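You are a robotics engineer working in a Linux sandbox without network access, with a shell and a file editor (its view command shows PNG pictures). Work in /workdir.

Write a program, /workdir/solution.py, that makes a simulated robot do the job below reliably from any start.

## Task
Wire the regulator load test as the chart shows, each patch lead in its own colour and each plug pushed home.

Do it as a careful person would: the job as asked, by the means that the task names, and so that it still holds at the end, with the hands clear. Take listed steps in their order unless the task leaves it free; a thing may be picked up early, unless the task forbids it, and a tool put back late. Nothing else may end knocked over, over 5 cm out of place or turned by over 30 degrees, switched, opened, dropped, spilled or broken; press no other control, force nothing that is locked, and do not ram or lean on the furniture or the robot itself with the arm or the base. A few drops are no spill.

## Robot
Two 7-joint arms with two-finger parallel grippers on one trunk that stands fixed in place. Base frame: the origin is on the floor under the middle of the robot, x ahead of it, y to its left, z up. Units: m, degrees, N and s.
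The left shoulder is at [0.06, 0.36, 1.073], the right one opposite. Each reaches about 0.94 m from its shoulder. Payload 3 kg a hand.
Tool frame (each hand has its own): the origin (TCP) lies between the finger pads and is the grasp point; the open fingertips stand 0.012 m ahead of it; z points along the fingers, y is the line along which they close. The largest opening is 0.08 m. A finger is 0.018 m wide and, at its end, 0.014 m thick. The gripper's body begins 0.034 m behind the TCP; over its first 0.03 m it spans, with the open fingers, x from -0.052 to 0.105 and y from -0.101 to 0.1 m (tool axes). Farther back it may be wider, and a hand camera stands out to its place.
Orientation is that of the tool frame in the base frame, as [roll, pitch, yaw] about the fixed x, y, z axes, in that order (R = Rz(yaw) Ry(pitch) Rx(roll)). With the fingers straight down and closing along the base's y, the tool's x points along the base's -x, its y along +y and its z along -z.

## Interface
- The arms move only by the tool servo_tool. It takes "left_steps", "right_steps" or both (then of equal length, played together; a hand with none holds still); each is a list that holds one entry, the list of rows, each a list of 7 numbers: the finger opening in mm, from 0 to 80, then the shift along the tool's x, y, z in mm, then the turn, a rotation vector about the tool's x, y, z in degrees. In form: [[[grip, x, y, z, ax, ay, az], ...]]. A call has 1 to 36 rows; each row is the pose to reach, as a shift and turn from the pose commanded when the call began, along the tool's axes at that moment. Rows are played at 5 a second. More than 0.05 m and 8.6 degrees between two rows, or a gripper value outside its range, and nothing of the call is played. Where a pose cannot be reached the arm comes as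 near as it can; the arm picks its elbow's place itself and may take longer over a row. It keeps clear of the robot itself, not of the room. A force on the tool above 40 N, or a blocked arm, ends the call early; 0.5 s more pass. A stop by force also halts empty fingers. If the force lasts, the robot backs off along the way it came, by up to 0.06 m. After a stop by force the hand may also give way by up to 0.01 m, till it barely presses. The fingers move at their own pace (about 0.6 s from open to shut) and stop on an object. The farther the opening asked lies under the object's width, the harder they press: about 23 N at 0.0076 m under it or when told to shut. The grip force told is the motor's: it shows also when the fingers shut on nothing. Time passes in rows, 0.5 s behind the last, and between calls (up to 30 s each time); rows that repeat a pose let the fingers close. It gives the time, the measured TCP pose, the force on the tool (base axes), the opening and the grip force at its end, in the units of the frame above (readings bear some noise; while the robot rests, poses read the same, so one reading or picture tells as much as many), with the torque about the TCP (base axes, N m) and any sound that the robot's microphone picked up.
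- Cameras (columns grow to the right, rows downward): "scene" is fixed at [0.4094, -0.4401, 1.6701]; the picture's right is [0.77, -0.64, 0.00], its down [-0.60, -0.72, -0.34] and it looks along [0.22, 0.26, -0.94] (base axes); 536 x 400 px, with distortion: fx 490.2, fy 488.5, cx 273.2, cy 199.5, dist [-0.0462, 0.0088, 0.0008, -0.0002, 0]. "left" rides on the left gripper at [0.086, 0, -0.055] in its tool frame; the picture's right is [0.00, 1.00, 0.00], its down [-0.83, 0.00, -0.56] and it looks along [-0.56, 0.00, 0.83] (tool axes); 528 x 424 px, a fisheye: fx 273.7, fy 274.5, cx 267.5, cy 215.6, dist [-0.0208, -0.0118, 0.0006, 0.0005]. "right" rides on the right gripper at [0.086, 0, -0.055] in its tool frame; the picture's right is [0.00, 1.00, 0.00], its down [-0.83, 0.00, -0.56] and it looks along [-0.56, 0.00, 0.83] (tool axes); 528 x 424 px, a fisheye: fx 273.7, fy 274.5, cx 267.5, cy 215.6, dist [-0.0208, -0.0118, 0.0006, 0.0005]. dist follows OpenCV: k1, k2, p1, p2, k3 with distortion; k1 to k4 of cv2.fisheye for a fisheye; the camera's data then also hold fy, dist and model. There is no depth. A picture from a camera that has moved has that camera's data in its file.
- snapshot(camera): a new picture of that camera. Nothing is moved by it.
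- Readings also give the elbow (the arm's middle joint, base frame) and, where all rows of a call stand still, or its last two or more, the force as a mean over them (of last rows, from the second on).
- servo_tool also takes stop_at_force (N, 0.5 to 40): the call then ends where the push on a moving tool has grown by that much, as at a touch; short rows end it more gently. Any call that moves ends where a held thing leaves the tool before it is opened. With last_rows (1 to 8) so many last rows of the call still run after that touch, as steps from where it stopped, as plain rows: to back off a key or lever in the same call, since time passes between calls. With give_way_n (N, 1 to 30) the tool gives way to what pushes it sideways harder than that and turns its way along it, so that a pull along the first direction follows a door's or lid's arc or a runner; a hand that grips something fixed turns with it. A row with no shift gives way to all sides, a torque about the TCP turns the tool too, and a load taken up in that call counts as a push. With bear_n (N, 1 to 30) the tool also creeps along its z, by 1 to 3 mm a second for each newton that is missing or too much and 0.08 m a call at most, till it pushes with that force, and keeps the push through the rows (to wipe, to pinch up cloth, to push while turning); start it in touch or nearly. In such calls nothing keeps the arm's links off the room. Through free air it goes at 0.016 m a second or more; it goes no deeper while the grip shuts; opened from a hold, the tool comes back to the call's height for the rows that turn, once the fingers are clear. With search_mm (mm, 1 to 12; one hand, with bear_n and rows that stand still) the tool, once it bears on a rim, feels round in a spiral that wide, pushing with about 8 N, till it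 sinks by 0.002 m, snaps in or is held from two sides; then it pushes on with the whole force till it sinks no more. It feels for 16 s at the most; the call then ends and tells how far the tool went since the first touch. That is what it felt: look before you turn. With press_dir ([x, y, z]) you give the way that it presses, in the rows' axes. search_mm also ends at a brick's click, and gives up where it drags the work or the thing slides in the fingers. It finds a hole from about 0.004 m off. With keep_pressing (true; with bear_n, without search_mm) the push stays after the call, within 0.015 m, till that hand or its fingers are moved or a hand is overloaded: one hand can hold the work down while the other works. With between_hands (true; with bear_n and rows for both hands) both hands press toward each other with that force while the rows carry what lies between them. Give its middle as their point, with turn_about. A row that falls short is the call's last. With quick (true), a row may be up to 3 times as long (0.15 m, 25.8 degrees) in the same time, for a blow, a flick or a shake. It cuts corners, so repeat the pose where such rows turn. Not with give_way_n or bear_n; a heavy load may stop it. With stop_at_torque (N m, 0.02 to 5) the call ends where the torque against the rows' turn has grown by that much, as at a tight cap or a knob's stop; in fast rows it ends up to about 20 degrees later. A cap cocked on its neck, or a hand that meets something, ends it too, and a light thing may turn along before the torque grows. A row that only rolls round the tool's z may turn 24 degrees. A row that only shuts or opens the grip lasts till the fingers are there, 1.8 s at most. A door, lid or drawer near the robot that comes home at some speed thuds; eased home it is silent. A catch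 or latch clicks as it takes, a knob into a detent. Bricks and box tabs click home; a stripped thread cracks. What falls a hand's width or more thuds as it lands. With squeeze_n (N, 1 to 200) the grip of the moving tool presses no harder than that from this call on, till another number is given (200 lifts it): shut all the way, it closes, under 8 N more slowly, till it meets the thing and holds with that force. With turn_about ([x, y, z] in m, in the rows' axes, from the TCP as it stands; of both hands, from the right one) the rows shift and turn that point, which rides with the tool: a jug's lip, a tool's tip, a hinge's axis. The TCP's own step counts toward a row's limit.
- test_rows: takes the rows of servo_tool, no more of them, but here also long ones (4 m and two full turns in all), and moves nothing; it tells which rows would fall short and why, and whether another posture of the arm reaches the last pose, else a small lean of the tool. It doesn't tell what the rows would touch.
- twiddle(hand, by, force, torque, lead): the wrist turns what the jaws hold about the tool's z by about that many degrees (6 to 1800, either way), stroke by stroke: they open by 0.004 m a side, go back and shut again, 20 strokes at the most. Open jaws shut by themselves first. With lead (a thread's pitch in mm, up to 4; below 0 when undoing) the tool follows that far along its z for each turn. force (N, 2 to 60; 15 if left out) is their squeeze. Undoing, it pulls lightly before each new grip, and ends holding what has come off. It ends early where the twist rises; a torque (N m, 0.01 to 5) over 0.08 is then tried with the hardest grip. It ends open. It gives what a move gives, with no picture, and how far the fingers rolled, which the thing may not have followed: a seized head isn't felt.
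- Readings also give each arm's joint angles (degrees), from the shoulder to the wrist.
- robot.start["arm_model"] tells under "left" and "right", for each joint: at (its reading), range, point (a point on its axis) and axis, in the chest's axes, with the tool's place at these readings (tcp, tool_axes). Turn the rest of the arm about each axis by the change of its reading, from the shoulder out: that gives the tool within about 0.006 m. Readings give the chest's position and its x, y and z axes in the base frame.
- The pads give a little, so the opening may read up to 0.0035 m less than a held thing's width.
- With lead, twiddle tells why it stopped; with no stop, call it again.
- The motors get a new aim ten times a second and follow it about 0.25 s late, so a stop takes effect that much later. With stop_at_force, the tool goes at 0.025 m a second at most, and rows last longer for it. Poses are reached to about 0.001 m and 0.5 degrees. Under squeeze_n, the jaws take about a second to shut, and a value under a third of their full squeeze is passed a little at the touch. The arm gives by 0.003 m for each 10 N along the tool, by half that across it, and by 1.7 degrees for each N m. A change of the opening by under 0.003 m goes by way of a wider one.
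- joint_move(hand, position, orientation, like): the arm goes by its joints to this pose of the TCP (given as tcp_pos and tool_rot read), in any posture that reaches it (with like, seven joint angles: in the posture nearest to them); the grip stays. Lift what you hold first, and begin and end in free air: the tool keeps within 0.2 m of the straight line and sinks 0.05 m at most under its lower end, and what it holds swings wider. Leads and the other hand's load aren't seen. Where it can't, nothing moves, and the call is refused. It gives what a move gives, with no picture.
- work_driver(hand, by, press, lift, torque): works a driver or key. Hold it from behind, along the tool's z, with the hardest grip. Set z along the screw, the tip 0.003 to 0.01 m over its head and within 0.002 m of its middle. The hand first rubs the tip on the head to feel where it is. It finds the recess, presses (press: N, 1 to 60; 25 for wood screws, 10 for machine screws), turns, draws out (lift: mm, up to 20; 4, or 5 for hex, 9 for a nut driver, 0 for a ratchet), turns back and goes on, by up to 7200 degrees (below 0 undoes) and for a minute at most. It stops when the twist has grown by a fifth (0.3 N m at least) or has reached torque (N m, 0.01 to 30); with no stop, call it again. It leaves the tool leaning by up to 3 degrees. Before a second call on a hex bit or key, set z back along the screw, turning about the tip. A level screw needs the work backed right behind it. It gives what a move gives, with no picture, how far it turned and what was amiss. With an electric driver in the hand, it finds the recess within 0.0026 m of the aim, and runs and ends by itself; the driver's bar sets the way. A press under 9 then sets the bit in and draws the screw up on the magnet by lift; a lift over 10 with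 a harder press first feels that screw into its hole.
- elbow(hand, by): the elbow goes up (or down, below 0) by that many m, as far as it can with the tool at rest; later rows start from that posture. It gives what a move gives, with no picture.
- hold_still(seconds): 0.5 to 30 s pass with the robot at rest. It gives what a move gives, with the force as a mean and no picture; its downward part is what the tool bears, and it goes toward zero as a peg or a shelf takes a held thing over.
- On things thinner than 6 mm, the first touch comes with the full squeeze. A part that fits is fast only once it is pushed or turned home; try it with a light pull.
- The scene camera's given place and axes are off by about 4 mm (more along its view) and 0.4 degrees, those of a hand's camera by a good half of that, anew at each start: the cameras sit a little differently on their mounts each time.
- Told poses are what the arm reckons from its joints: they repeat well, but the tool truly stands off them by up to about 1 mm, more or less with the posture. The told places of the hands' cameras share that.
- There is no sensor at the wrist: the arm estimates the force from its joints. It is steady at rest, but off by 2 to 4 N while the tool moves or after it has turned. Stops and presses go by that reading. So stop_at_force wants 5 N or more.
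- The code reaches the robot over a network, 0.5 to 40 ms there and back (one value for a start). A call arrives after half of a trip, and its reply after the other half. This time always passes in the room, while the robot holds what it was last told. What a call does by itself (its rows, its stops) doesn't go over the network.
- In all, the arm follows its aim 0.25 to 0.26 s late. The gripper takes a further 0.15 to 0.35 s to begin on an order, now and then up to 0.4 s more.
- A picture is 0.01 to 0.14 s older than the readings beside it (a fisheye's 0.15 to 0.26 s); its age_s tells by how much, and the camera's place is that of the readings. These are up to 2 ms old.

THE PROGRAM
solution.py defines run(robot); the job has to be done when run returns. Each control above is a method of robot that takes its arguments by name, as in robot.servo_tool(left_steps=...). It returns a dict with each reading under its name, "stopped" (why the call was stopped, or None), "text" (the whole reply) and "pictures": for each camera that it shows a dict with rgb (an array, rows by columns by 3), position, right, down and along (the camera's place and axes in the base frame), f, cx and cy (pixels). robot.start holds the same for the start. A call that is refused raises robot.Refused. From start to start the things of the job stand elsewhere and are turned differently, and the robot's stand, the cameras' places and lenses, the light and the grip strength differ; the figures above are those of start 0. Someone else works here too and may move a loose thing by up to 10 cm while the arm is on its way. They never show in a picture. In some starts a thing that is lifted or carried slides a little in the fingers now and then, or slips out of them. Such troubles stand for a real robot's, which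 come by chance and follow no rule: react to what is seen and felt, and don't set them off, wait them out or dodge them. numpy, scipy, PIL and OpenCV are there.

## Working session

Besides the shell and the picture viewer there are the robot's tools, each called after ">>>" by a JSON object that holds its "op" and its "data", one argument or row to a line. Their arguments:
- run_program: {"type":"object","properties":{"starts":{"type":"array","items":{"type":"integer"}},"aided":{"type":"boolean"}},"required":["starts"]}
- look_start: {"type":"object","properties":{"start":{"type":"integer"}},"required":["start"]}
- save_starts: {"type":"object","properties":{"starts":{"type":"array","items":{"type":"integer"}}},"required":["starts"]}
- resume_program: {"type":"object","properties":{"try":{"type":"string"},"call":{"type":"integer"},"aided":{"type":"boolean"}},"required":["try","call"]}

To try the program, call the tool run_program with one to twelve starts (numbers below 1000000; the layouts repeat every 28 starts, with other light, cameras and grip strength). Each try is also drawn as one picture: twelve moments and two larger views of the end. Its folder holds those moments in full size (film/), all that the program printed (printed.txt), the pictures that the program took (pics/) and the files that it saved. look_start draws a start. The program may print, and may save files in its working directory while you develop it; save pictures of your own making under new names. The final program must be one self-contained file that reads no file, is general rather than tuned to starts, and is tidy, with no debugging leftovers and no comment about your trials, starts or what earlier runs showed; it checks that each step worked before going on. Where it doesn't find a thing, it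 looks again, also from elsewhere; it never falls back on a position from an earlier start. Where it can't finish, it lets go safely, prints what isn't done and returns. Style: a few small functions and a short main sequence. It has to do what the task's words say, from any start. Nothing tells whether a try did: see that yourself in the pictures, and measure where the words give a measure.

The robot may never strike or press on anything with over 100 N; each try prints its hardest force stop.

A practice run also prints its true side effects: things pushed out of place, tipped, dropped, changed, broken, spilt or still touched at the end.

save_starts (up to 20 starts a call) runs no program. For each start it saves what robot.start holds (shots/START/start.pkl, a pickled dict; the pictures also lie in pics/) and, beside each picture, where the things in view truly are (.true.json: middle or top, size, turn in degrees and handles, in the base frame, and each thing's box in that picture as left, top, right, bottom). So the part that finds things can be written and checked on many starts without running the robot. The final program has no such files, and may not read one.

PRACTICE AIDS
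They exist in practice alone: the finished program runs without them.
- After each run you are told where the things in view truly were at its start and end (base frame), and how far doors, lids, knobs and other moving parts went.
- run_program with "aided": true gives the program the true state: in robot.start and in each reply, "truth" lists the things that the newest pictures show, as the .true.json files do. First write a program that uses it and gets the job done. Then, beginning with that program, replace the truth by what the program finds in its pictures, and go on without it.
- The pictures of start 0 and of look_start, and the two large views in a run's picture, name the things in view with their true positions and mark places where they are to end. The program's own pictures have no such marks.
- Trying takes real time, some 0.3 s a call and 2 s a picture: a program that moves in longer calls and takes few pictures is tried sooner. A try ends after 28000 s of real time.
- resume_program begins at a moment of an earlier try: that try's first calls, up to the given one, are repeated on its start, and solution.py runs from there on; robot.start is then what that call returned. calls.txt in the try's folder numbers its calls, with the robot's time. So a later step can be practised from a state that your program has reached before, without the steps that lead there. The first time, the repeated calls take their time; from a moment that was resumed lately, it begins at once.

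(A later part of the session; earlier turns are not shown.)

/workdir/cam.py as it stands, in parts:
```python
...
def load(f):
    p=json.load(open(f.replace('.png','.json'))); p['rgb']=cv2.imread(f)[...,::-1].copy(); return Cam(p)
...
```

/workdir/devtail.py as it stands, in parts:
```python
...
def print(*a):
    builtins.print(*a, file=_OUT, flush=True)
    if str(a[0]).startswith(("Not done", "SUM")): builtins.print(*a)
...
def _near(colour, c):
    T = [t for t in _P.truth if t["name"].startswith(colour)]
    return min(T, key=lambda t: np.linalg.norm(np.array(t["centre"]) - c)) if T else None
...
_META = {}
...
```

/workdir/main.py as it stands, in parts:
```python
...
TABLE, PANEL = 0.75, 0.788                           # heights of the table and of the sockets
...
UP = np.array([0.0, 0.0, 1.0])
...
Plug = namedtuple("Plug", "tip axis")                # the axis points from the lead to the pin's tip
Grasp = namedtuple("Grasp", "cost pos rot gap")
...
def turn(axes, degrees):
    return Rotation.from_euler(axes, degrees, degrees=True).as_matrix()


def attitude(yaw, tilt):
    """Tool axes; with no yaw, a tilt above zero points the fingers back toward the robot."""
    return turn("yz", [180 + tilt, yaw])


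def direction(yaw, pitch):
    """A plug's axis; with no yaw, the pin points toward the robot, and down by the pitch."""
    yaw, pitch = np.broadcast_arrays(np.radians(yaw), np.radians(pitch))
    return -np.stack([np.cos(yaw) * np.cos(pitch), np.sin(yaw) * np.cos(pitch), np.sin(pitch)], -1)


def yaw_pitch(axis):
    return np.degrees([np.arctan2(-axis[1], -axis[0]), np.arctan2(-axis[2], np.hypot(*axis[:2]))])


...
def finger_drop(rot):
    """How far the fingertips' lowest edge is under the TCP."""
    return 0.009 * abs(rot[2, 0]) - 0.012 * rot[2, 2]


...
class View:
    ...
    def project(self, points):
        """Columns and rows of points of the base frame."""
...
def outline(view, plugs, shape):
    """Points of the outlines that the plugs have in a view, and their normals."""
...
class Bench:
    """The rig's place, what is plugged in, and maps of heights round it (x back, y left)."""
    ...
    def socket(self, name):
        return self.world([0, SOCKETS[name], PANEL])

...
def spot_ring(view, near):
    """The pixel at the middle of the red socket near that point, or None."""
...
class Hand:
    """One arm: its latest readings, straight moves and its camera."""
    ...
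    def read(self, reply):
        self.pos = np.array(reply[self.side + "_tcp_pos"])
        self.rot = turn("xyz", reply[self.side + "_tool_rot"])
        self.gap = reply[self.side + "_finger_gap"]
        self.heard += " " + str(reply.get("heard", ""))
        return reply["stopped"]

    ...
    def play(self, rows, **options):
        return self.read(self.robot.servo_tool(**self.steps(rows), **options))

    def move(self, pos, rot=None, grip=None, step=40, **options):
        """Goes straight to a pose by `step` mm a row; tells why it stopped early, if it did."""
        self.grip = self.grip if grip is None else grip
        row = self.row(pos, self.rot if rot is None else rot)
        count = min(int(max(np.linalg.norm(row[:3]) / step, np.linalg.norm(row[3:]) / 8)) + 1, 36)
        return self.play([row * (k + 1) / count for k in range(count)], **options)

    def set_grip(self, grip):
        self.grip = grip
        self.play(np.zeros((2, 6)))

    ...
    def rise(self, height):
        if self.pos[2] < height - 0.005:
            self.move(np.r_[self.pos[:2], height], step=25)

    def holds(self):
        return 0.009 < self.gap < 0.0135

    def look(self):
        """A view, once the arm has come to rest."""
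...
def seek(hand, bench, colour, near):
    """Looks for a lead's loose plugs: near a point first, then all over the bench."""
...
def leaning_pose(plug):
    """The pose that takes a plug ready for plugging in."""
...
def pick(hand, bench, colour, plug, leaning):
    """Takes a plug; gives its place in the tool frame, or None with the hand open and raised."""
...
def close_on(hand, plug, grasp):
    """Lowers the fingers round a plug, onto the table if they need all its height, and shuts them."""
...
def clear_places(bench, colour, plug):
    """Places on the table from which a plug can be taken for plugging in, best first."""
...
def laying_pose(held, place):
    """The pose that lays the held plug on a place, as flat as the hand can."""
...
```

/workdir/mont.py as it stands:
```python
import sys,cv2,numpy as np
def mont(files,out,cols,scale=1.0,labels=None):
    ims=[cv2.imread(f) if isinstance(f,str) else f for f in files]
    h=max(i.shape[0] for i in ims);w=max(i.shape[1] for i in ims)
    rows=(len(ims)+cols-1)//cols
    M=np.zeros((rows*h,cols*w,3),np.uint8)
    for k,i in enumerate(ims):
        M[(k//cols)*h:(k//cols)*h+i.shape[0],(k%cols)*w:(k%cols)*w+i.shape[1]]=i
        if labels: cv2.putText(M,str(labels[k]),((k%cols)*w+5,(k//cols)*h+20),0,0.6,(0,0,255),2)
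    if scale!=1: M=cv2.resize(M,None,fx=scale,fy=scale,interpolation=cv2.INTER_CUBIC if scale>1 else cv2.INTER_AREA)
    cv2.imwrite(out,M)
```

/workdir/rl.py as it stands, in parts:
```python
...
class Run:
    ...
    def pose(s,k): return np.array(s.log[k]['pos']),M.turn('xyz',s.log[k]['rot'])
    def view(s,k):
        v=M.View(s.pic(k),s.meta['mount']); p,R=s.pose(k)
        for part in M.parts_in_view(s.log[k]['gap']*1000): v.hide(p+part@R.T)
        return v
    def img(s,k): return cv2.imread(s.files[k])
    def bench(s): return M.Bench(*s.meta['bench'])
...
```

View /workdir/v/a.png

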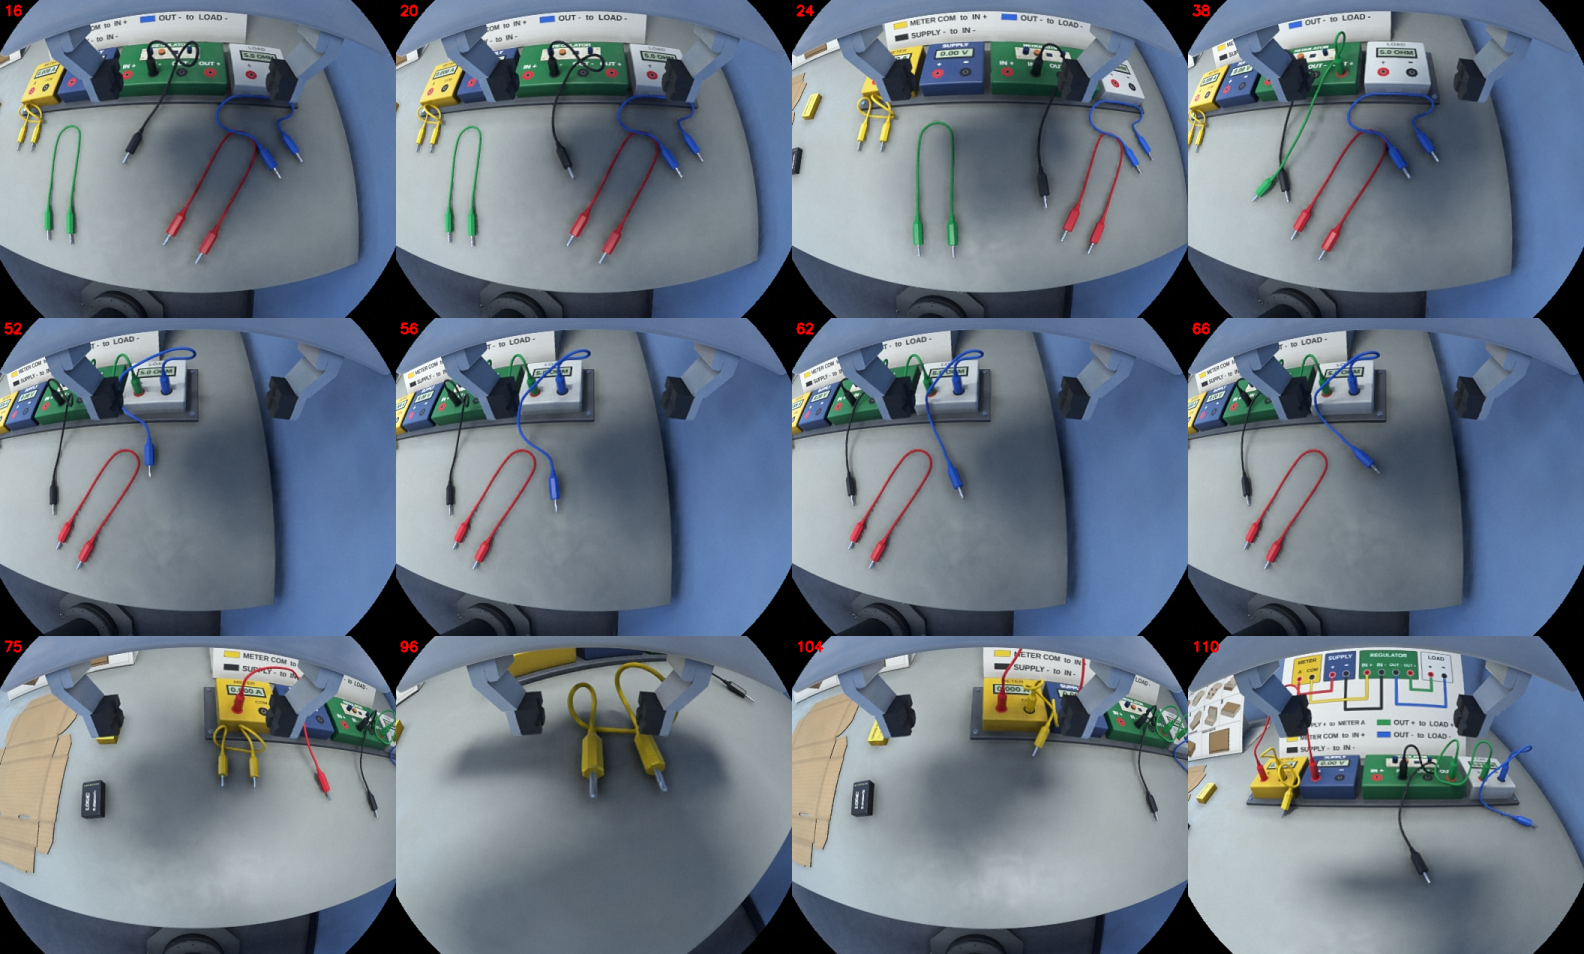

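```bash
cd /workdir && cat > seg.sh <<'E'
# seg.sh RUN snapA snapB
d=$(ls -d runs/$(printf %03d $1)_* | tail -1)
awk -v a=$2 -v b=$3 '/ snap [0-9]/{s=$3} s>=a && s<b {print}' $d/log.txt | sed 's/np.float64//g; s/\(\.[0-9][0-9][0-9][0-9]\)[0-9]*/\1/g; s/,//g; s/  */ /g' | cut -c1-${4:-210}
E
sh seg.sh 9 35 38; sh seg.sh 9 60 61; sh seg.sh 9 83 85
```

```text
 #194 snap 35
 close green [1. 0.97] [ 0.4999 -0.1564 0.7554] [ 4.1 -0.1]
 TRUE far green err [1. 0.1 0.9] pitch -1.9 true 0 yaw 2.9 true 4
 TRUE close green err [0.9 0.4 0. ] pitch 0.0 true 0 yaw 4.1 true 4
 grasp 0.0 [ 0.5059 -0.156 0.7646] 22 40
 #196 t212 servo [0.5056 -0.1565 0.7804] [-179.6 -50.0 -176.4] F [0.7 0.0 1.1] gap 0.022 q [28 46 -10 96 18 88 6] 
 #197 t214 servo [0.5063 -0.1558 0.7646] [179.9 -49.7 -176.0] F [0.8 1.3 -0.1] gap 0.022 q [28 48 -9 96 18 86 5] {'stop_at_force': 8} stopped in row 7 (right hand): the force on the tool changed by as much as w
 #198 t216 servo [0.5063 -0.1558 0.7646] [179.9 -49.7 -176.0] F [1.1 1.5 -0.9] gap 0.0115 q [28 48 -9 96 18 86 5] 
 #199 t217 servo [0.5053 -0.1558 0.8202] [179.9 -49.7 -176.0] F [0.0 0.9 -1.9] gap 0.0115 q [28 42 -9 98 17 90 6] 
 #200 t218 servo [0.5059 -0.1557 0.8395] [180.0 -10.2 -179.8] F [-0.7 -0.1 -1.1] gap 0.0115 q [37 18 -13 132 13 40 14] 
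 #201 t221 servo [0.5763 -0.3912 0.8482] [179.9 10.0 -179.9] F [-1.1 0.7 -0.2] gap 0.0115 q [17 17 -18 140 20 15 -19] 
 #202 t223 servo [0.7057 -0.3906 0.8389] [-179.9 40.4 179.7] F [-1.0 -1.4 0.1] gap 0.0115 q [-21 38 24 125 26 -24 -35] 
 #203 t224 hold_ [0.7056 -0.3904 0.8389] [-179.9 40.3 179.8] F [-1.4 -1.6 0.5] gap 0.0115 q [-21 38 24 125 26 -24 -35] {'seconds': 0.6} 
 #204 snap 36
 held fit [[0.9 0.1 -4.2 0.4] [0.9 0.2 -4.1 0.4]] [0.534 0.534]
 TRUE prior green err [0.2 0.5 1.5] pitch 89.9 true 88 yaw 89.6 true -1
 TRUE held green err [0.7 0.5 0.5] pitch 85.8 true 88 yaw 178.7 true -1
 #206 t225 servo [0.7065 -0.3905 0.8295] [179.7 36.5 -180.0] F [-2.1 0.0 0.0] gap 0.0115 q [-17 38 20 123 30 -18 -36] 
 #207 t226 servo [0.7062 -0.3908 0.8278] [179.9 35.8 -179.9] F [-0.7 0.5 0.0] gap 0.0115 q [-16 37 19 123 30 -18 -36] 
 #208 t228 servo [0.7065 -0.3908 0.8244] [179.9 36.1 -179.9] F [0.3 -0.5 1.5] gap 0.0115 q [-16 38 19 123 30 -18 -36] {'stop_at_force': 9} stopped in row 5 (right hand): the force on the tool changed by as much
 depth 0.6
 #209 t233 servo [0.7087 -0.3907 0.8168] [-179.9 36.7 -179.9] F [1.1 -1.9 2.1] gap 0.0115 q [-16 40 20 122 28 -20 -36] {'bear_n': 6 'search_mm': 4} stopped in row 2 (right hand): it sank and bears again or is h
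 searched 8.1
 #210 t235 servo [0.7094 -0.391 0.8129] [-179.7 37.6 -179.7] F [-4.1 0.5 21.1] gap 0.0115 q [-17 41 20 122 27 -22 -35] {'stop_at_force': 24} 
 pushed 11.9 [ 4.3 -0.5 -11.9]
 #211 t236 servo [0.7064 -0.3912 0.8299] [179.6 35.4 179.8] F [0.8 -0.2 -1.1] gap 0.0115 q [-15 37 18 123 30 -17 -35] 
 #212 t238 hold_ [0.7062 -0.3911 0.8293] [179.6 35.4 179.8] F [0.8 -0.5 -1.4] gap 0.0115 q [-15 37 18 123 30 -17 -35] {'seconds': 0.6} 
 #213 snap 37
 held fit [[-0.4 1.7 1.2 1.1] [-0.5 1.4 0.9 1.1]] [0.49 0.49]
 TRUE prior green err [ 0.5 -0. -0.8] pitch 89.2 true 87 yaw -23.7 true 0
 TRUE held green err [ 2.1 -0. -0.4] pitch 88.1 true 87 yaw -9.6 true 0
 #215 t238 servo [0.7041 -0.3904 0.8288] [-179.6 37.2 -179.7] F [0.2 0.4 -2.9] gap 0.0115 q [-17 38 20 124 28 -20 -35] 
 #216 t239 servo [0.704 -0.3899 0.8275] [179.9 37.6 180.0] F [0.8 0.4 -3.2] gap 0.0115 q [-18 38 21 124 27 -21 -35] 
 #217 t241 servo [0.7053 -0.3907 0.8228] [-179.8 37.6 -179.8] F [1.8 -0.3 2.6] gap 0.0115 q [-18 39 21 124 27 -21 -34] {'stop_at_force': 9} stopped in row 5 (right hand): the force on the tool changed by as muc
 depth 1.5
 #218 t244 servo [0.7061 -0.391 0.8135] [179.8 36.9 179.9] F [-0.7 0.9 2.0] gap 0.0115 q [-18 40 20 123 27 -21 -34] {'bear_n': 6 'search_mm': 4} stopped in row 2 (right hand): it sank and bears again or is held
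 searched 10.9
 #219 t246 servo [0.7058 -0.3912 0.8084] [179.9 37.4 180.0] F [-3.7 0.1 14.4] gap 0.0115 q [-18 42 21 122 26 -22 -34] {'stop_at_force': 24} snap 
 pushed 15.9 snap [ 1.6 -0.5 -15.9]
 #220 t248 servo [0.7057 -0.3912 0.8083] [179.9 37.5 179.9] F [0.4 -0.1 0.2] gap 0.0206 q [-18 42 21 123 26 -22 -34] 
 #221 t249 servo [0.6612 -0.3912 0.8306] [179.9 36.9 -180.0] F [0.3 -0.3 -0.7] gap 0.0206 q [-23 34 25 133 24 -24 -32] 
 #222 t250 servo [0.6046 -0.3917 0.8712] [179.9 20.1 179.9] F [0.7 -0.5 -0.9] gap 0.0206 q [12 16 -11 140 29 5 -27] 
== green OUT + True
 #223 t252 servo [0.5839 -0.45 0.9301] [-179.9 -15.1 -180.0] F [0.1 0.9 -1.0] gap 0.0801 q [17 17 -27 118 6 62 -14] 
 #224 t253 hold_ [0.5844 -0.4497 0.9297] [-179.9 -15.1 -180.0] F [0.1 0.8 -0.8] gap 0.0801 q [17 17 -27 118 6 62 -14] {'seconds': 0.6} 
 #360 snap 60
 held fit [[-2.2 3.9 5.0 0.9] [-2.3 4.1 5.3 0.9]] [0.533 0.534]
 TRUE prior blue err [-2. 0.2 -3.2] pitch 89.5 true 81 yaw 150.7 true -2
 TRUE held blue err [ 1.7 0.2 -0.9] pitch 85.1 true 81 yaw 2.4 true -2
 #362 t397 servo [0.7057 -0.3509 0.8251] [-179.9 40.7 -179.8] F [-0.7 -0.5 2.1] gap 0.0112 q [-13 40 20 124 26 -26 -30] 
 #363 t398 servo [0.7057 -0.3509 0.8235] [179.6 41.1 179.9] F [-1.1 -0.2 1.5] gap 0.0112 q [-14 40 21 124 25 -27 -29] 
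 #364 t400 servo [0.7059 -0.3505 0.8189] [-179.9 40.8 -179.8] F [0.3 -0.2 1.4] gap 0.0112 q [-13 41 20 124 25 -27 -30] {'stop_at_force': 9} stopped in row 5 (right hand): the force on the tool changed by as muc
 depth 1.2
 #365 t405 servo [0.7089 -0.3507 0.8135] [-179.9 41.2 179.8] F [0.2 -0.1 0.4] gap 0.0112 q [-12 42 19 123 25 -28 -29] {'bear_n': 6 'search_mm': 4} stopped in row 2 (right hand): it sank and bears again or is he
 searched 6.5
 #366 t407 servo [0.709 -0.3509 0.8084] [-179.7 42.2 179.9] F [-6.2 1.1 21.2] gap 0.0112 q [-13 44 20 123 24 -30 -29] {'stop_at_force': 24} 
 pushed 11.4 [ 3.8 -0.4 -11.4]
 #367 t410 servo [0.7065 -0.3507 0.8236] [-180.0 40.1 -179.9] F [-1.1 1.0 -1.8] gap 0.0112 q [-12 40 19 124 26 -25 -29] 
 #368 t411 hold_ [0.7066 -0.3507 0.8246] [-180.0 40.1 -179.9] F [-1.1 1.1 -1.8] gap 0.0112 q [-12 40 19 124 26 -25 -29] {'seconds': 0.6} 
 #508 snap 83
 held fit [[-1.3 0.9 1.8 1.0] [-1.3 0.9 1.8 1.0]] [0.522 0.529]
 TRUE prior red err [-1.6 -0.3 -1.5] pitch 89.8 true 81 yaw 0.2 true 0
 TRUE held red err [-0.9 -0.3 -0.2] pitch 88.0 true 81 yaw 0.2 true 0
 #510 t562 servo [0.7064 -0.1706 0.8272] [179.9 41.4 -179.9] F [-0.6 -0.7 1.0] gap 0.0112 q [36 43 -13 118 32 -19 -4] 
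 #511 t563 servo [0.7067 -0.1705 0.8248] [180.0 40.8 179.8] F [-1.5 -0.3 0.4] gap 0.0112 q [37 43 -14 117 32 -18 -4] 
 #512 t565 servo [0.7082 -0.1719 0.8159] [-179.8 41.6 -179.9] F [2.0 -2.3 3.9] gap 0.0112 q [36 44 -13 117 32 -20 -4] {'stop_at_force': 9} 
 depth 5.8
 #513 t567 servo [0.7077 -0.1719 0.8083] [-180.0 42.3 179.9] F [-4.2 -3.1 20.1] gap 0.0115 q [35 46 -12 116 31 -22 -3] {'stop_at_force': 24} 
 pushed 13.3 [ 1.7 -1.3 -13.3]
 #514 t568 servo [0.7064 -0.1699 0.8252] [179.9 39.8 -179.9] F [0.6 1.4 -0.4] gap 0.0115 q [37 42 -14 117 32 -17 -4] 
 #515 t569 hold_ [0.7065 -0.1699 0.8249] [-180.0 39.8 -179.8] F [0.7 1.5 -0.4] gap 0.0115 q [37 42 -14 117 32 -17 -4] {'seconds': 0.6} 
 #516 snap 84
 held fit [[-2.1 3.2 -2.3 0.5] [-2.1 3.1 -2.3 0.5]] [0.54 0.54]
 TRUE prior red err [-0.7 0.1 -2. ] pitch 87.9 true 86 yaw 0.2 true 0
 TRUE held red err [ 2.8 0.1 -0.1] pitch 89.8 true 86 yaw -179.8 true 0
 #518 t570 servo [0.7031 -0.171 0.825] [180.0 39.1 -179.8] F [0.8 0.9 -0.5] gap 0.0115 q [37 42 -14 118 32 -16 -5] 
 #519 t571 servo [0.7035 -0.1702 0.8231] [180.0 40.0 179.7] F [0.3 1.1 0.4] gap 0.0115 q [38 43 -14 118 33 -17 -4] 
 #520 t573 servo [0.7035 -0.1708 0.8199] [-179.9 39.5 -179.8] F [-0.1 -1.4 -0.7] gap 0.0112 q [37 43 -14 118 32 -17 -4] {'stop_at_force': 9} stopped in row 5 (right hand): the force on the tool changed by as mu
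 depth 0.2
 #521 t579 servo [0.707 -0.1726 0.8105] [179.7 40.7 -179.6] F [0.8 -2.1 -1.4] gap 0.0112 q [34 44 -11 117 30 -20 -4] {'bear_n': 6 'search_mm': 4} stopped in row 2 (right hand): it sank and bears again or is hel
 searched 9.3
 #522 t581 servo [0.7064 -0.1726 0.804] [179.7 41.2 -179.6] F [-4.0 -1.0 13.0] gap 0.0112 q [33 46 -10 116 29 -21 -3] {'stop_at_force': 24} snap 
 pushed 15.7 snap [ 4.2 -1.7 -15.7]
 #523 t583 servo [0.7062 -0.1726 0.804] [179.7 41.4 -179.6] F [-0.3 0.1 0.1] gap 0.0203 q [33 46 -10 116 30 -22 -3] 
 #524 t584 servo [0.6627 -0.1732 0.8274] [179.8 40.7 -179.6] F [0.1 2.6 0.6] gap 0.0203 q [36 38 -10 126 31 -24 -4] 
 #525 t585 servo [0.6043 -0.1705 0.8694] [179.9 19.8 -179.8] F [0.1 2.2 -0.1] gap 0.0203 q [62 26 -38 132 33 11 -2] 
== red SUPPLY + True
 #526 t587 servo [0.5843 -0.1306 0.931] [-180.0 -14.9 179.9] F [1.6 1.8 -0.4] gap 0.0801 q [60 28 -43 108 25 68 6] 
 #527 t588 hold_ [0.5844 -0.1308 0.9307] [-180.0 -14.9 179.9] F [1.7 2.1 -0.3] gap 0.0801 q [60 28 -43 108 25 68 6] {'seconds': 0.6} 
```

```bash
cd /workdir && grep -E "snap (17|86|103)$" runs/009_start0/log.txt; python3 -c "
import pickle;print(pickle.load(open('runs/009_start0/log.pkl','rb'))[0])"
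cat > mkx.py <<'E'
"""mkx.py RUN plugged(comma list) expfile : builds an experiment for resume_program."""
import sys,pickle,glob
d=sorted(glob.glob('runs/%03d*'%int(sys.argv[1])))[-1]; m=pickle.load(open(d+'/log.pkl','rb'))[0]
s=open('main.py').read()+open('devtail.py').read()+open(sys.argv[3]).read()+f'''
def _run(robot):
    hand = Hand(robot, "right"); hand.mount = np.array({m['mount'].tolist()}); bench = Bench(*{[float(x) for x in m['bench']]})
    _META.update(mount=hand.mount, bench=(*bench.origin[:2], bench.yaw))
    bench.plugged = set({[x for x in sys.argv[2].split(',') if x]})
    if hand.holds(): hand.grip = 0
    experiment(robot, hand, bench)
'''
open('solution.py','w').write(s)
E
cat > e1.py <<'E'
def inhand(hand, colour):
    hand.look()
    t = _near(colour, hand.pos)
    print("SUM", colour, "centre", t["centre"], "tool", ((np.array(t["centre"]) - hand.pos) @ hand.rot * 1000).round(1), "tilt", t["tilt"], "yaw", t["yaw"], "gap", hand.gap, _P.last["right_grasp_force"], hand.pos, _P.last["right_contact_force"])
def experiment(robot, hand, bench):
    colour = "black"
    for squeeze, tilt0 in ((3, 0), (1, 0), (3, 20)):
        plug = seek(hand, bench, colour, bench.socket("IN -"))[0]
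        rot = attitude(yaw_pitch(plug.axis)[0], tilt0); pos = plug.tip - 0.029 * plug.axis - 0.008 * rot[:, 2]; pos[2] = TABLE + 0.0035 + finger_drop(rot)
        g = Grasp(0, pos, rot, 22)
        hand.move(pos + 0.07 * UP, rot, grip=30); hand.move(pos + 0.025 * UP, rot)
        held = close_on(hand, plug, g)
        inhand(hand, colour)
        hand.rise(0.80)
        place = clear_places(bench, colour, plug)[0]
        pos, rot = laying_pose(held, place)
        hand.move(np.r_[pos[:2], hand.pos[2]], rot, step=25)
        hand.move(pos + 0.006 * UP, rot, step=20)
        hand.move(pos - 0.001 * UP, rot, step=3, squeeze_n=squeeze)
        inhand(hand, colour)
        pos, rot = leaning_pose(place)
        hand.move(pos, rot, step=0.6)
        inhand(hand, colour)
        hand.move(pos - 0.004 * UP, rot, step=2, stop_at_force=8)
        inhand(hand, colour)
        hand.play(np.zeros((3, 6)), squeeze_n=200)
        inhand(hand, colour)
        hand.rise(0.80)
        inhand(hand, colour)
        hand.move(pos + 0.002 * UP, rot); hand.set_grip(25); hand.rise(0.87)
    colour = "yellow"
    plug = seek(hand, bench, colour, bench.socket("METER A"))[0]
    held = pick(hand, bench, colour, plug, True)
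    left = Hand(robot, "left")
    left.move(np.array([0.45, 0.3, 1.0]), turn("x", -60) @ attitude(0, 0))
    for z in (0.9, 1.0, 1.12):
        hand.move(np.array([0.58, -0.07, z]), step=20); robot.hold_still(seconds=2); robot.snapshot(camera="left")
        print("SUM", [t["centre"] for t in _P.truth if t["name"].startswith(colour)])
    hand.move(np.array([0.68, -0.09, 0.86]), step=15); robot.hold_still(seconds=2); robot.snapshot(camera="left"); hand.look()
E
python3 mkx.py 9 "IN -" e1.py
```

```text
    #86 snap 17
    #531 snap 86
    #638 snap 103
{'mount': array([ 0.00055904, -0.00067527,  0.00040205,  0.00131121, -0.00038127,
       -0.00293956]), 'bench': (np.float64(0.714383798702506), np.float64(-0.28064684920738353), np.float64(0.026699994664903692))}
```

>>> {"op": "resume_program", "data": {
  "try": "009_start0",
  "call": 85,
  "aided": true
}}

```text
start 0: the program ran to its end; ended at 244 s after 136 calls; force stops 0; side effects: lt yellow lead a is still touched; picture: runs/010_start0/film.png
truly, at the start (base frame, m): yellow patch lead middle [0.675, -0.072, 0.767]; yellow patch plug middle [0.636, -0.048, 0.756], turned -93.0 degrees; yellow patch plug middle [0.634, -0.092, 0.756], turned -92.0 degrees; green patch lead middle [0.593, -0.174, 0.753]; green patch plug middle [0.497, -0.157, 0.756], turned -86.0 degrees; green patch plug middle [0.5, -0.201, 0.756], turned -86.0 degrees; black patch lead middle [0.655, -0.264, 0.757]; black patch plug middle [0.571, -0.237, 0.756], turned -65.0 degrees; black patch plug middle [0.589, -0.277, 0.756], turned -65.0 degrees; red patch lead middle [0.584, -0.413, 0.753]; red patch plug middle [0.512, -0.347, 0.756], turned -119.0 degrees; red patch plug middle [0.491, -0.386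, 0.756], turned -119.0 degrees; blue patch lead middle [0.668, -0.459, 0.759]; blue patch plug middle [0.595, -0.471, 0.756], turned -60.0 degrees; blue patch plug middle [0.617, -0.509, 0.756], turned -60.0 degrees; logic analyser middle [0.59, 0.13, 0.758], turned 7.0 degrees
truly, at the end (base frame, m): yellow patch lead middle [0.71, -0.095, 0.828]; yellow patch plug middle [0.678, -0.09, 0.851], turned -93.0 degrees; yellow patch plug middle [0.673, -0.094, 0.77], turned 1.0 degrees; green patch lead middle [0.593, -0.174, 0.753]; green patch plug middle [0.497, -0.157, 0.756], turned -86.0 degrees; green patch plug middle [0.5, -0.201, 0.756], turned -86.0 degrees; black patch lead middle [0.659, -0.328, 0.797]; black patch plug middle [0.537, -0.31, 0.756], turned -83.0 degrees; black patch plug middle [0.714, -0.311, 0.799], turned -90.0 degrees; red patch lead middle [0.584, -0.413, 0.753]; red patch plug middle [0.512, -0.347, 0.756], turned -119.0 degrees; red patch plug middle [0.491, -0.386, 0.756], turned -119.0 degrees; blue patch lead middle [0.668, -0.459, 0.759]; blue patch plug middle [0.595, -0.471, 0.756], turned -60.0 degrees; blue patch plug middle [0.617, -0.509, 0.756], turned -60.0 degrees; fuse pack middle [0.71, 0.125, 0.758], turned -4.0 degrees
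truly, parts that move: brown kit box left front ear turns from 90 (shut) to 0 (open) degrees: -0 at the start, -0 to -0 on the way, -0 at the end; brown kit box inner wall turns from 90 (shut) to 0 (open) degrees: 0 at the start, 0 to 0 on the way, 0 at the end
302, 0.756] tool [2.9 0.3 9. ] tilt 89 yaw -91.0 gap 0.0119 3.8 [ 0.5221 -0.3023  0.7649] [1.2, -2.1, 0.3]
SUM black centre [0.52, -0.303, 0.76] tool [1.9 0.2 9.9] tilt 103 yaw -77.0 gap 0.0119 3.8 [ 0.5288 -0.3032  0.765 ] [2.4, -1.8, -0.2]
SUM black centre [0.52, -0.303, 0.759] tool [ 1.3  0.3 10.5] tilt 101 yaw -79.0 gap 0.0119 4.4 [ 0.5289 -0.3033  0.7648] [-0.3, -0.4, 0.5]
SUM black centre [0.52, -0.303, 0.76] tool [ 2.   0.3 10. ] tilt 101 yaw -79.0 gap 0.0115 22.9 [ 0.5289 -0.3033  0.7649] [-0.1, -0.4, 0.5]
SUM black centre [0.52, -0.303, 0.794] tool [ 1.3  0.2 10.4] tilt 101 yaw -79.0 gap 0.0115 22.6 [ 0.5288 -0.3032  0.7997] [-1.1, -1.2, 0.3]
SUM black centre [0.543, -0.31, 0.756] tool [ 3.7 -0.1  9.6] tilt 91 yaw -84.0 gap 0.0109 23.0 [ 0.5467 -0.3096  0.7656] [0.0, 0.3, 1.1]
SUM black centre [0.519, -0.303, 0.757] tool [3.  0.4 9.4] tilt 91 yaw -89.0 gap 0.0119 2.6 [ 0.522  -0.3034  0.7664] [-0.1, -1.0, 1.9]
SUM black centre [0.519, -0.302, 0.759] tool [ 2.2  0.1 11.2] tilt 101 yaw -79.0 gap 0.0119 3.2 [ 0.529  -0.3021  0.7645] [0.0, 0.7, 1.5]
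SUM black centre [0.52, -0.302, 0.759] tool [ 1.5  0.2 10.5] tilt 101 yaw -79.0 gap 0.0119 2.3 [ 0.529  -0.3022  0.7646] [0.1, -0.2, 0.2]
SUM black centre [0.52, -0.302, 0.759] tool [ 1.5  0.2 10.6] tilt 101 yaw -79.0 gap 0.0115 22.7 [ 0.5291 -0.3022  0.7647] [0.0, 0.0, 0.5]
SUM black centre [0.52, -0.302, 0.794] tool [ 1.5  0.2 10.5] tilt 101 yaw -79.0 gap 0.0115 23.4 [ 0.529  -0.3022  0.7996] [0.3, -0.3, 1.0]
SUM black centre [0.54, -0.311, 0.756] tool [ 1.7  0.3 13.9] tilt 90 yaw -83.0 gap 0.0109 23.1 [ 0.5463 -0.3105  0.7685] [0.1, -0.4, 0.2]
SUM black centre [0.52, -0.302, 0.757] tool [ 2.1  0.2 13. ] tilt 88 yaw -92.0 gap 0.0115 4.0 [ 0.5261 -0.3022  0.7687] [-1.2, -1.0, 0.8]
SUM black centre [0.516, -0.303, 0.756] tool [ 0.7  0.2 15.4] tilt 90 yaw -90.0 gap 0.0119 4.5 [ 0.5282 -0.3032  0.7654] [-0.4, 1.1, 1.2]
SUM black centre [0.517, -0.303, 0.756] tool [ 0.8 -0.1 14.2] tilt 91 yaw -89.0 gap 0.0119 4.6 [ 0.5284 -0.3029  0.7645] [0.1, -0.2, 0.1]
SUM black centre [0.517, -0.303, 0.756] tool [ 0.7 -0.1 14.3] tilt 91 yaw -90.0 gap 0.0115 23.0 [ 0.5284 -0.3029  0.7646] [0.3, 0.0, 0.1]
SUM black centre [0.516, -0.303, 0.791] tool [ 0.9  0.3 14.7] tilt 91 yaw -89.0 gap 0.0115 22.8 [ 0.5279 -0.3033  0.7997] [2.0, -0.8, -0.6]
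SUM [[0.577, -0.07, 0.89], [0.643, -0.072, 0.772]]
SUM [[0.577, -0.069, 0.991], [0.612, -0.079, 0.864]]
SUM [[0.577, -0.07, 1.11], [0.613, -0.077, 0.978]]
SUM cpu 10 calls 136 pics 34
```

```bash
cd /workdir && python3 rl.py 10 28-33 3 1
```

```text
runs/010_start0 34 34
```

View /workdir/v/a.png

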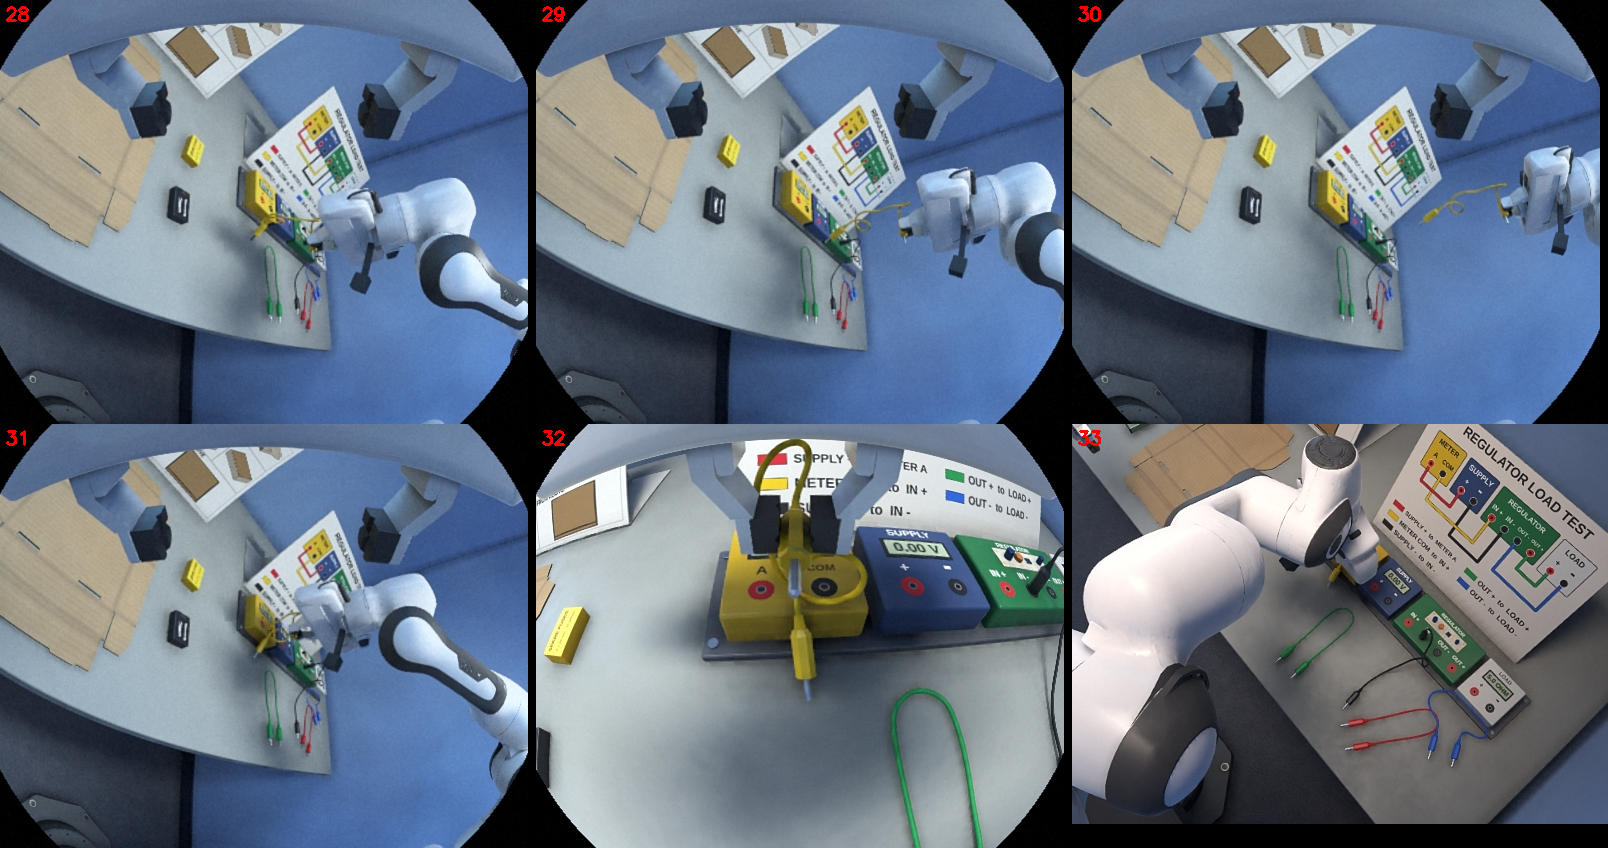

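```bash
cd /workdir && cat > t2.py <<'E'
from rl import *
import sys
r=Run(sys.argv[1]); b=r.bench(); ims=[]
for k in range(7):
    v=r.view(k); im=r.img(k); out=[]
    for n in M.RED_SOCKETS:
        p=M.spot_ring(v,b.socket(n)); q=np.array(v.project(b.socket(n)))
        out.append(None if p is None else (p-q).round(1).tolist())
        cv2.circle(im,(int(q[0]),int(q[1])),16,(0,255,0) if p is not None else (255,0,255),1)
    print(k,[None if o is None else [round(x,1) for x in o] for o in out]); ims.append(im[::-1,::-1].copy())
mont(ims,'v/a.png',4,0.75)
E
python3 t2.py 9
```

```text
0 [None, None, None, None, [0.5, -0.2]]
1 [None, None, [-0.4, -0.2], None, None]
2 [[0.4, -0.2], None, None, None, None]
3 [[0.5, -0.3], [-1.5, -0.4], [-0.3, -0.3], None, None]
4 [[0.2, -0.1], [-1.2, 0.6], [-0.2, -0.2], None, None]
5 [None, None, [-0.4, -0.2], [-0.1, -0.4], [1.2, 0.4]]
6 [None, None, [-0.6, -0.6], [-0.1, -0.8], [1.2, -0.8]]
```

View /workdir/v/a.png

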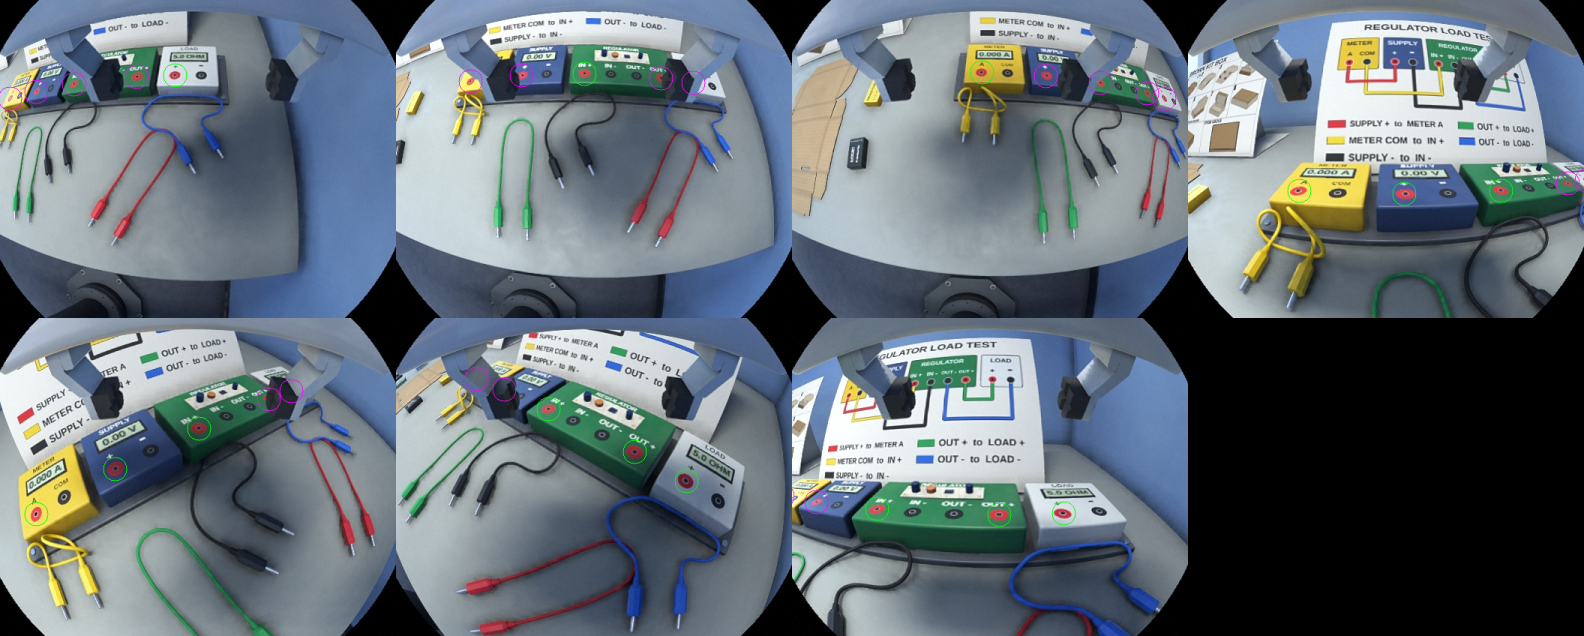

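```bash
cd /workdir && cat > t3.py <<'E'
from rl import *
import sys
r=Run(sys.argv[1]); ims=[]; lab=[]
for k,l in enumerate(r.log):
    if 'held' not in l: continue
    v=r.view(k); p,R=r.pose(k); S=3
    im=cv2.resize(r.img(k),None,fx=S,fy=S,interpolation=cv2.INTER_CUBIC)
    im=np.clip((im/255.)**0.7*255,0,255).astype(np.uint8)
    if l['truth']:
      t=min([t for t in l['truth'] if t['name']==l['colour']+' patch plug'],key=lambda t:np.linalg.norm(np.array(t['centre'])-p))
      ax=M.direction(0,90-t['tilt']); c=np.array(t['centre']); c=p+R@((c-p)@R*[1,0,1])
      pts,_=M.outline(v,M.Plug((c+0.027*ax)[None],ax[None]),np.vstack([M.BODY,M.METAL]))
      for u,w in zip(*v.project(pts[0])): cv2.circle(im,(int((u+.5)*S),int((w+.5)*S)),1,(255,0,255),-1)
    ims.append(im[190*S:400*S,222*S:312*S][::-1,::-1].copy()); lab.append(k)
mont(ims[:12],'v/a.png',6,0.9,lab)
E
python3 t3.py 9
```

```text
(no output)
```

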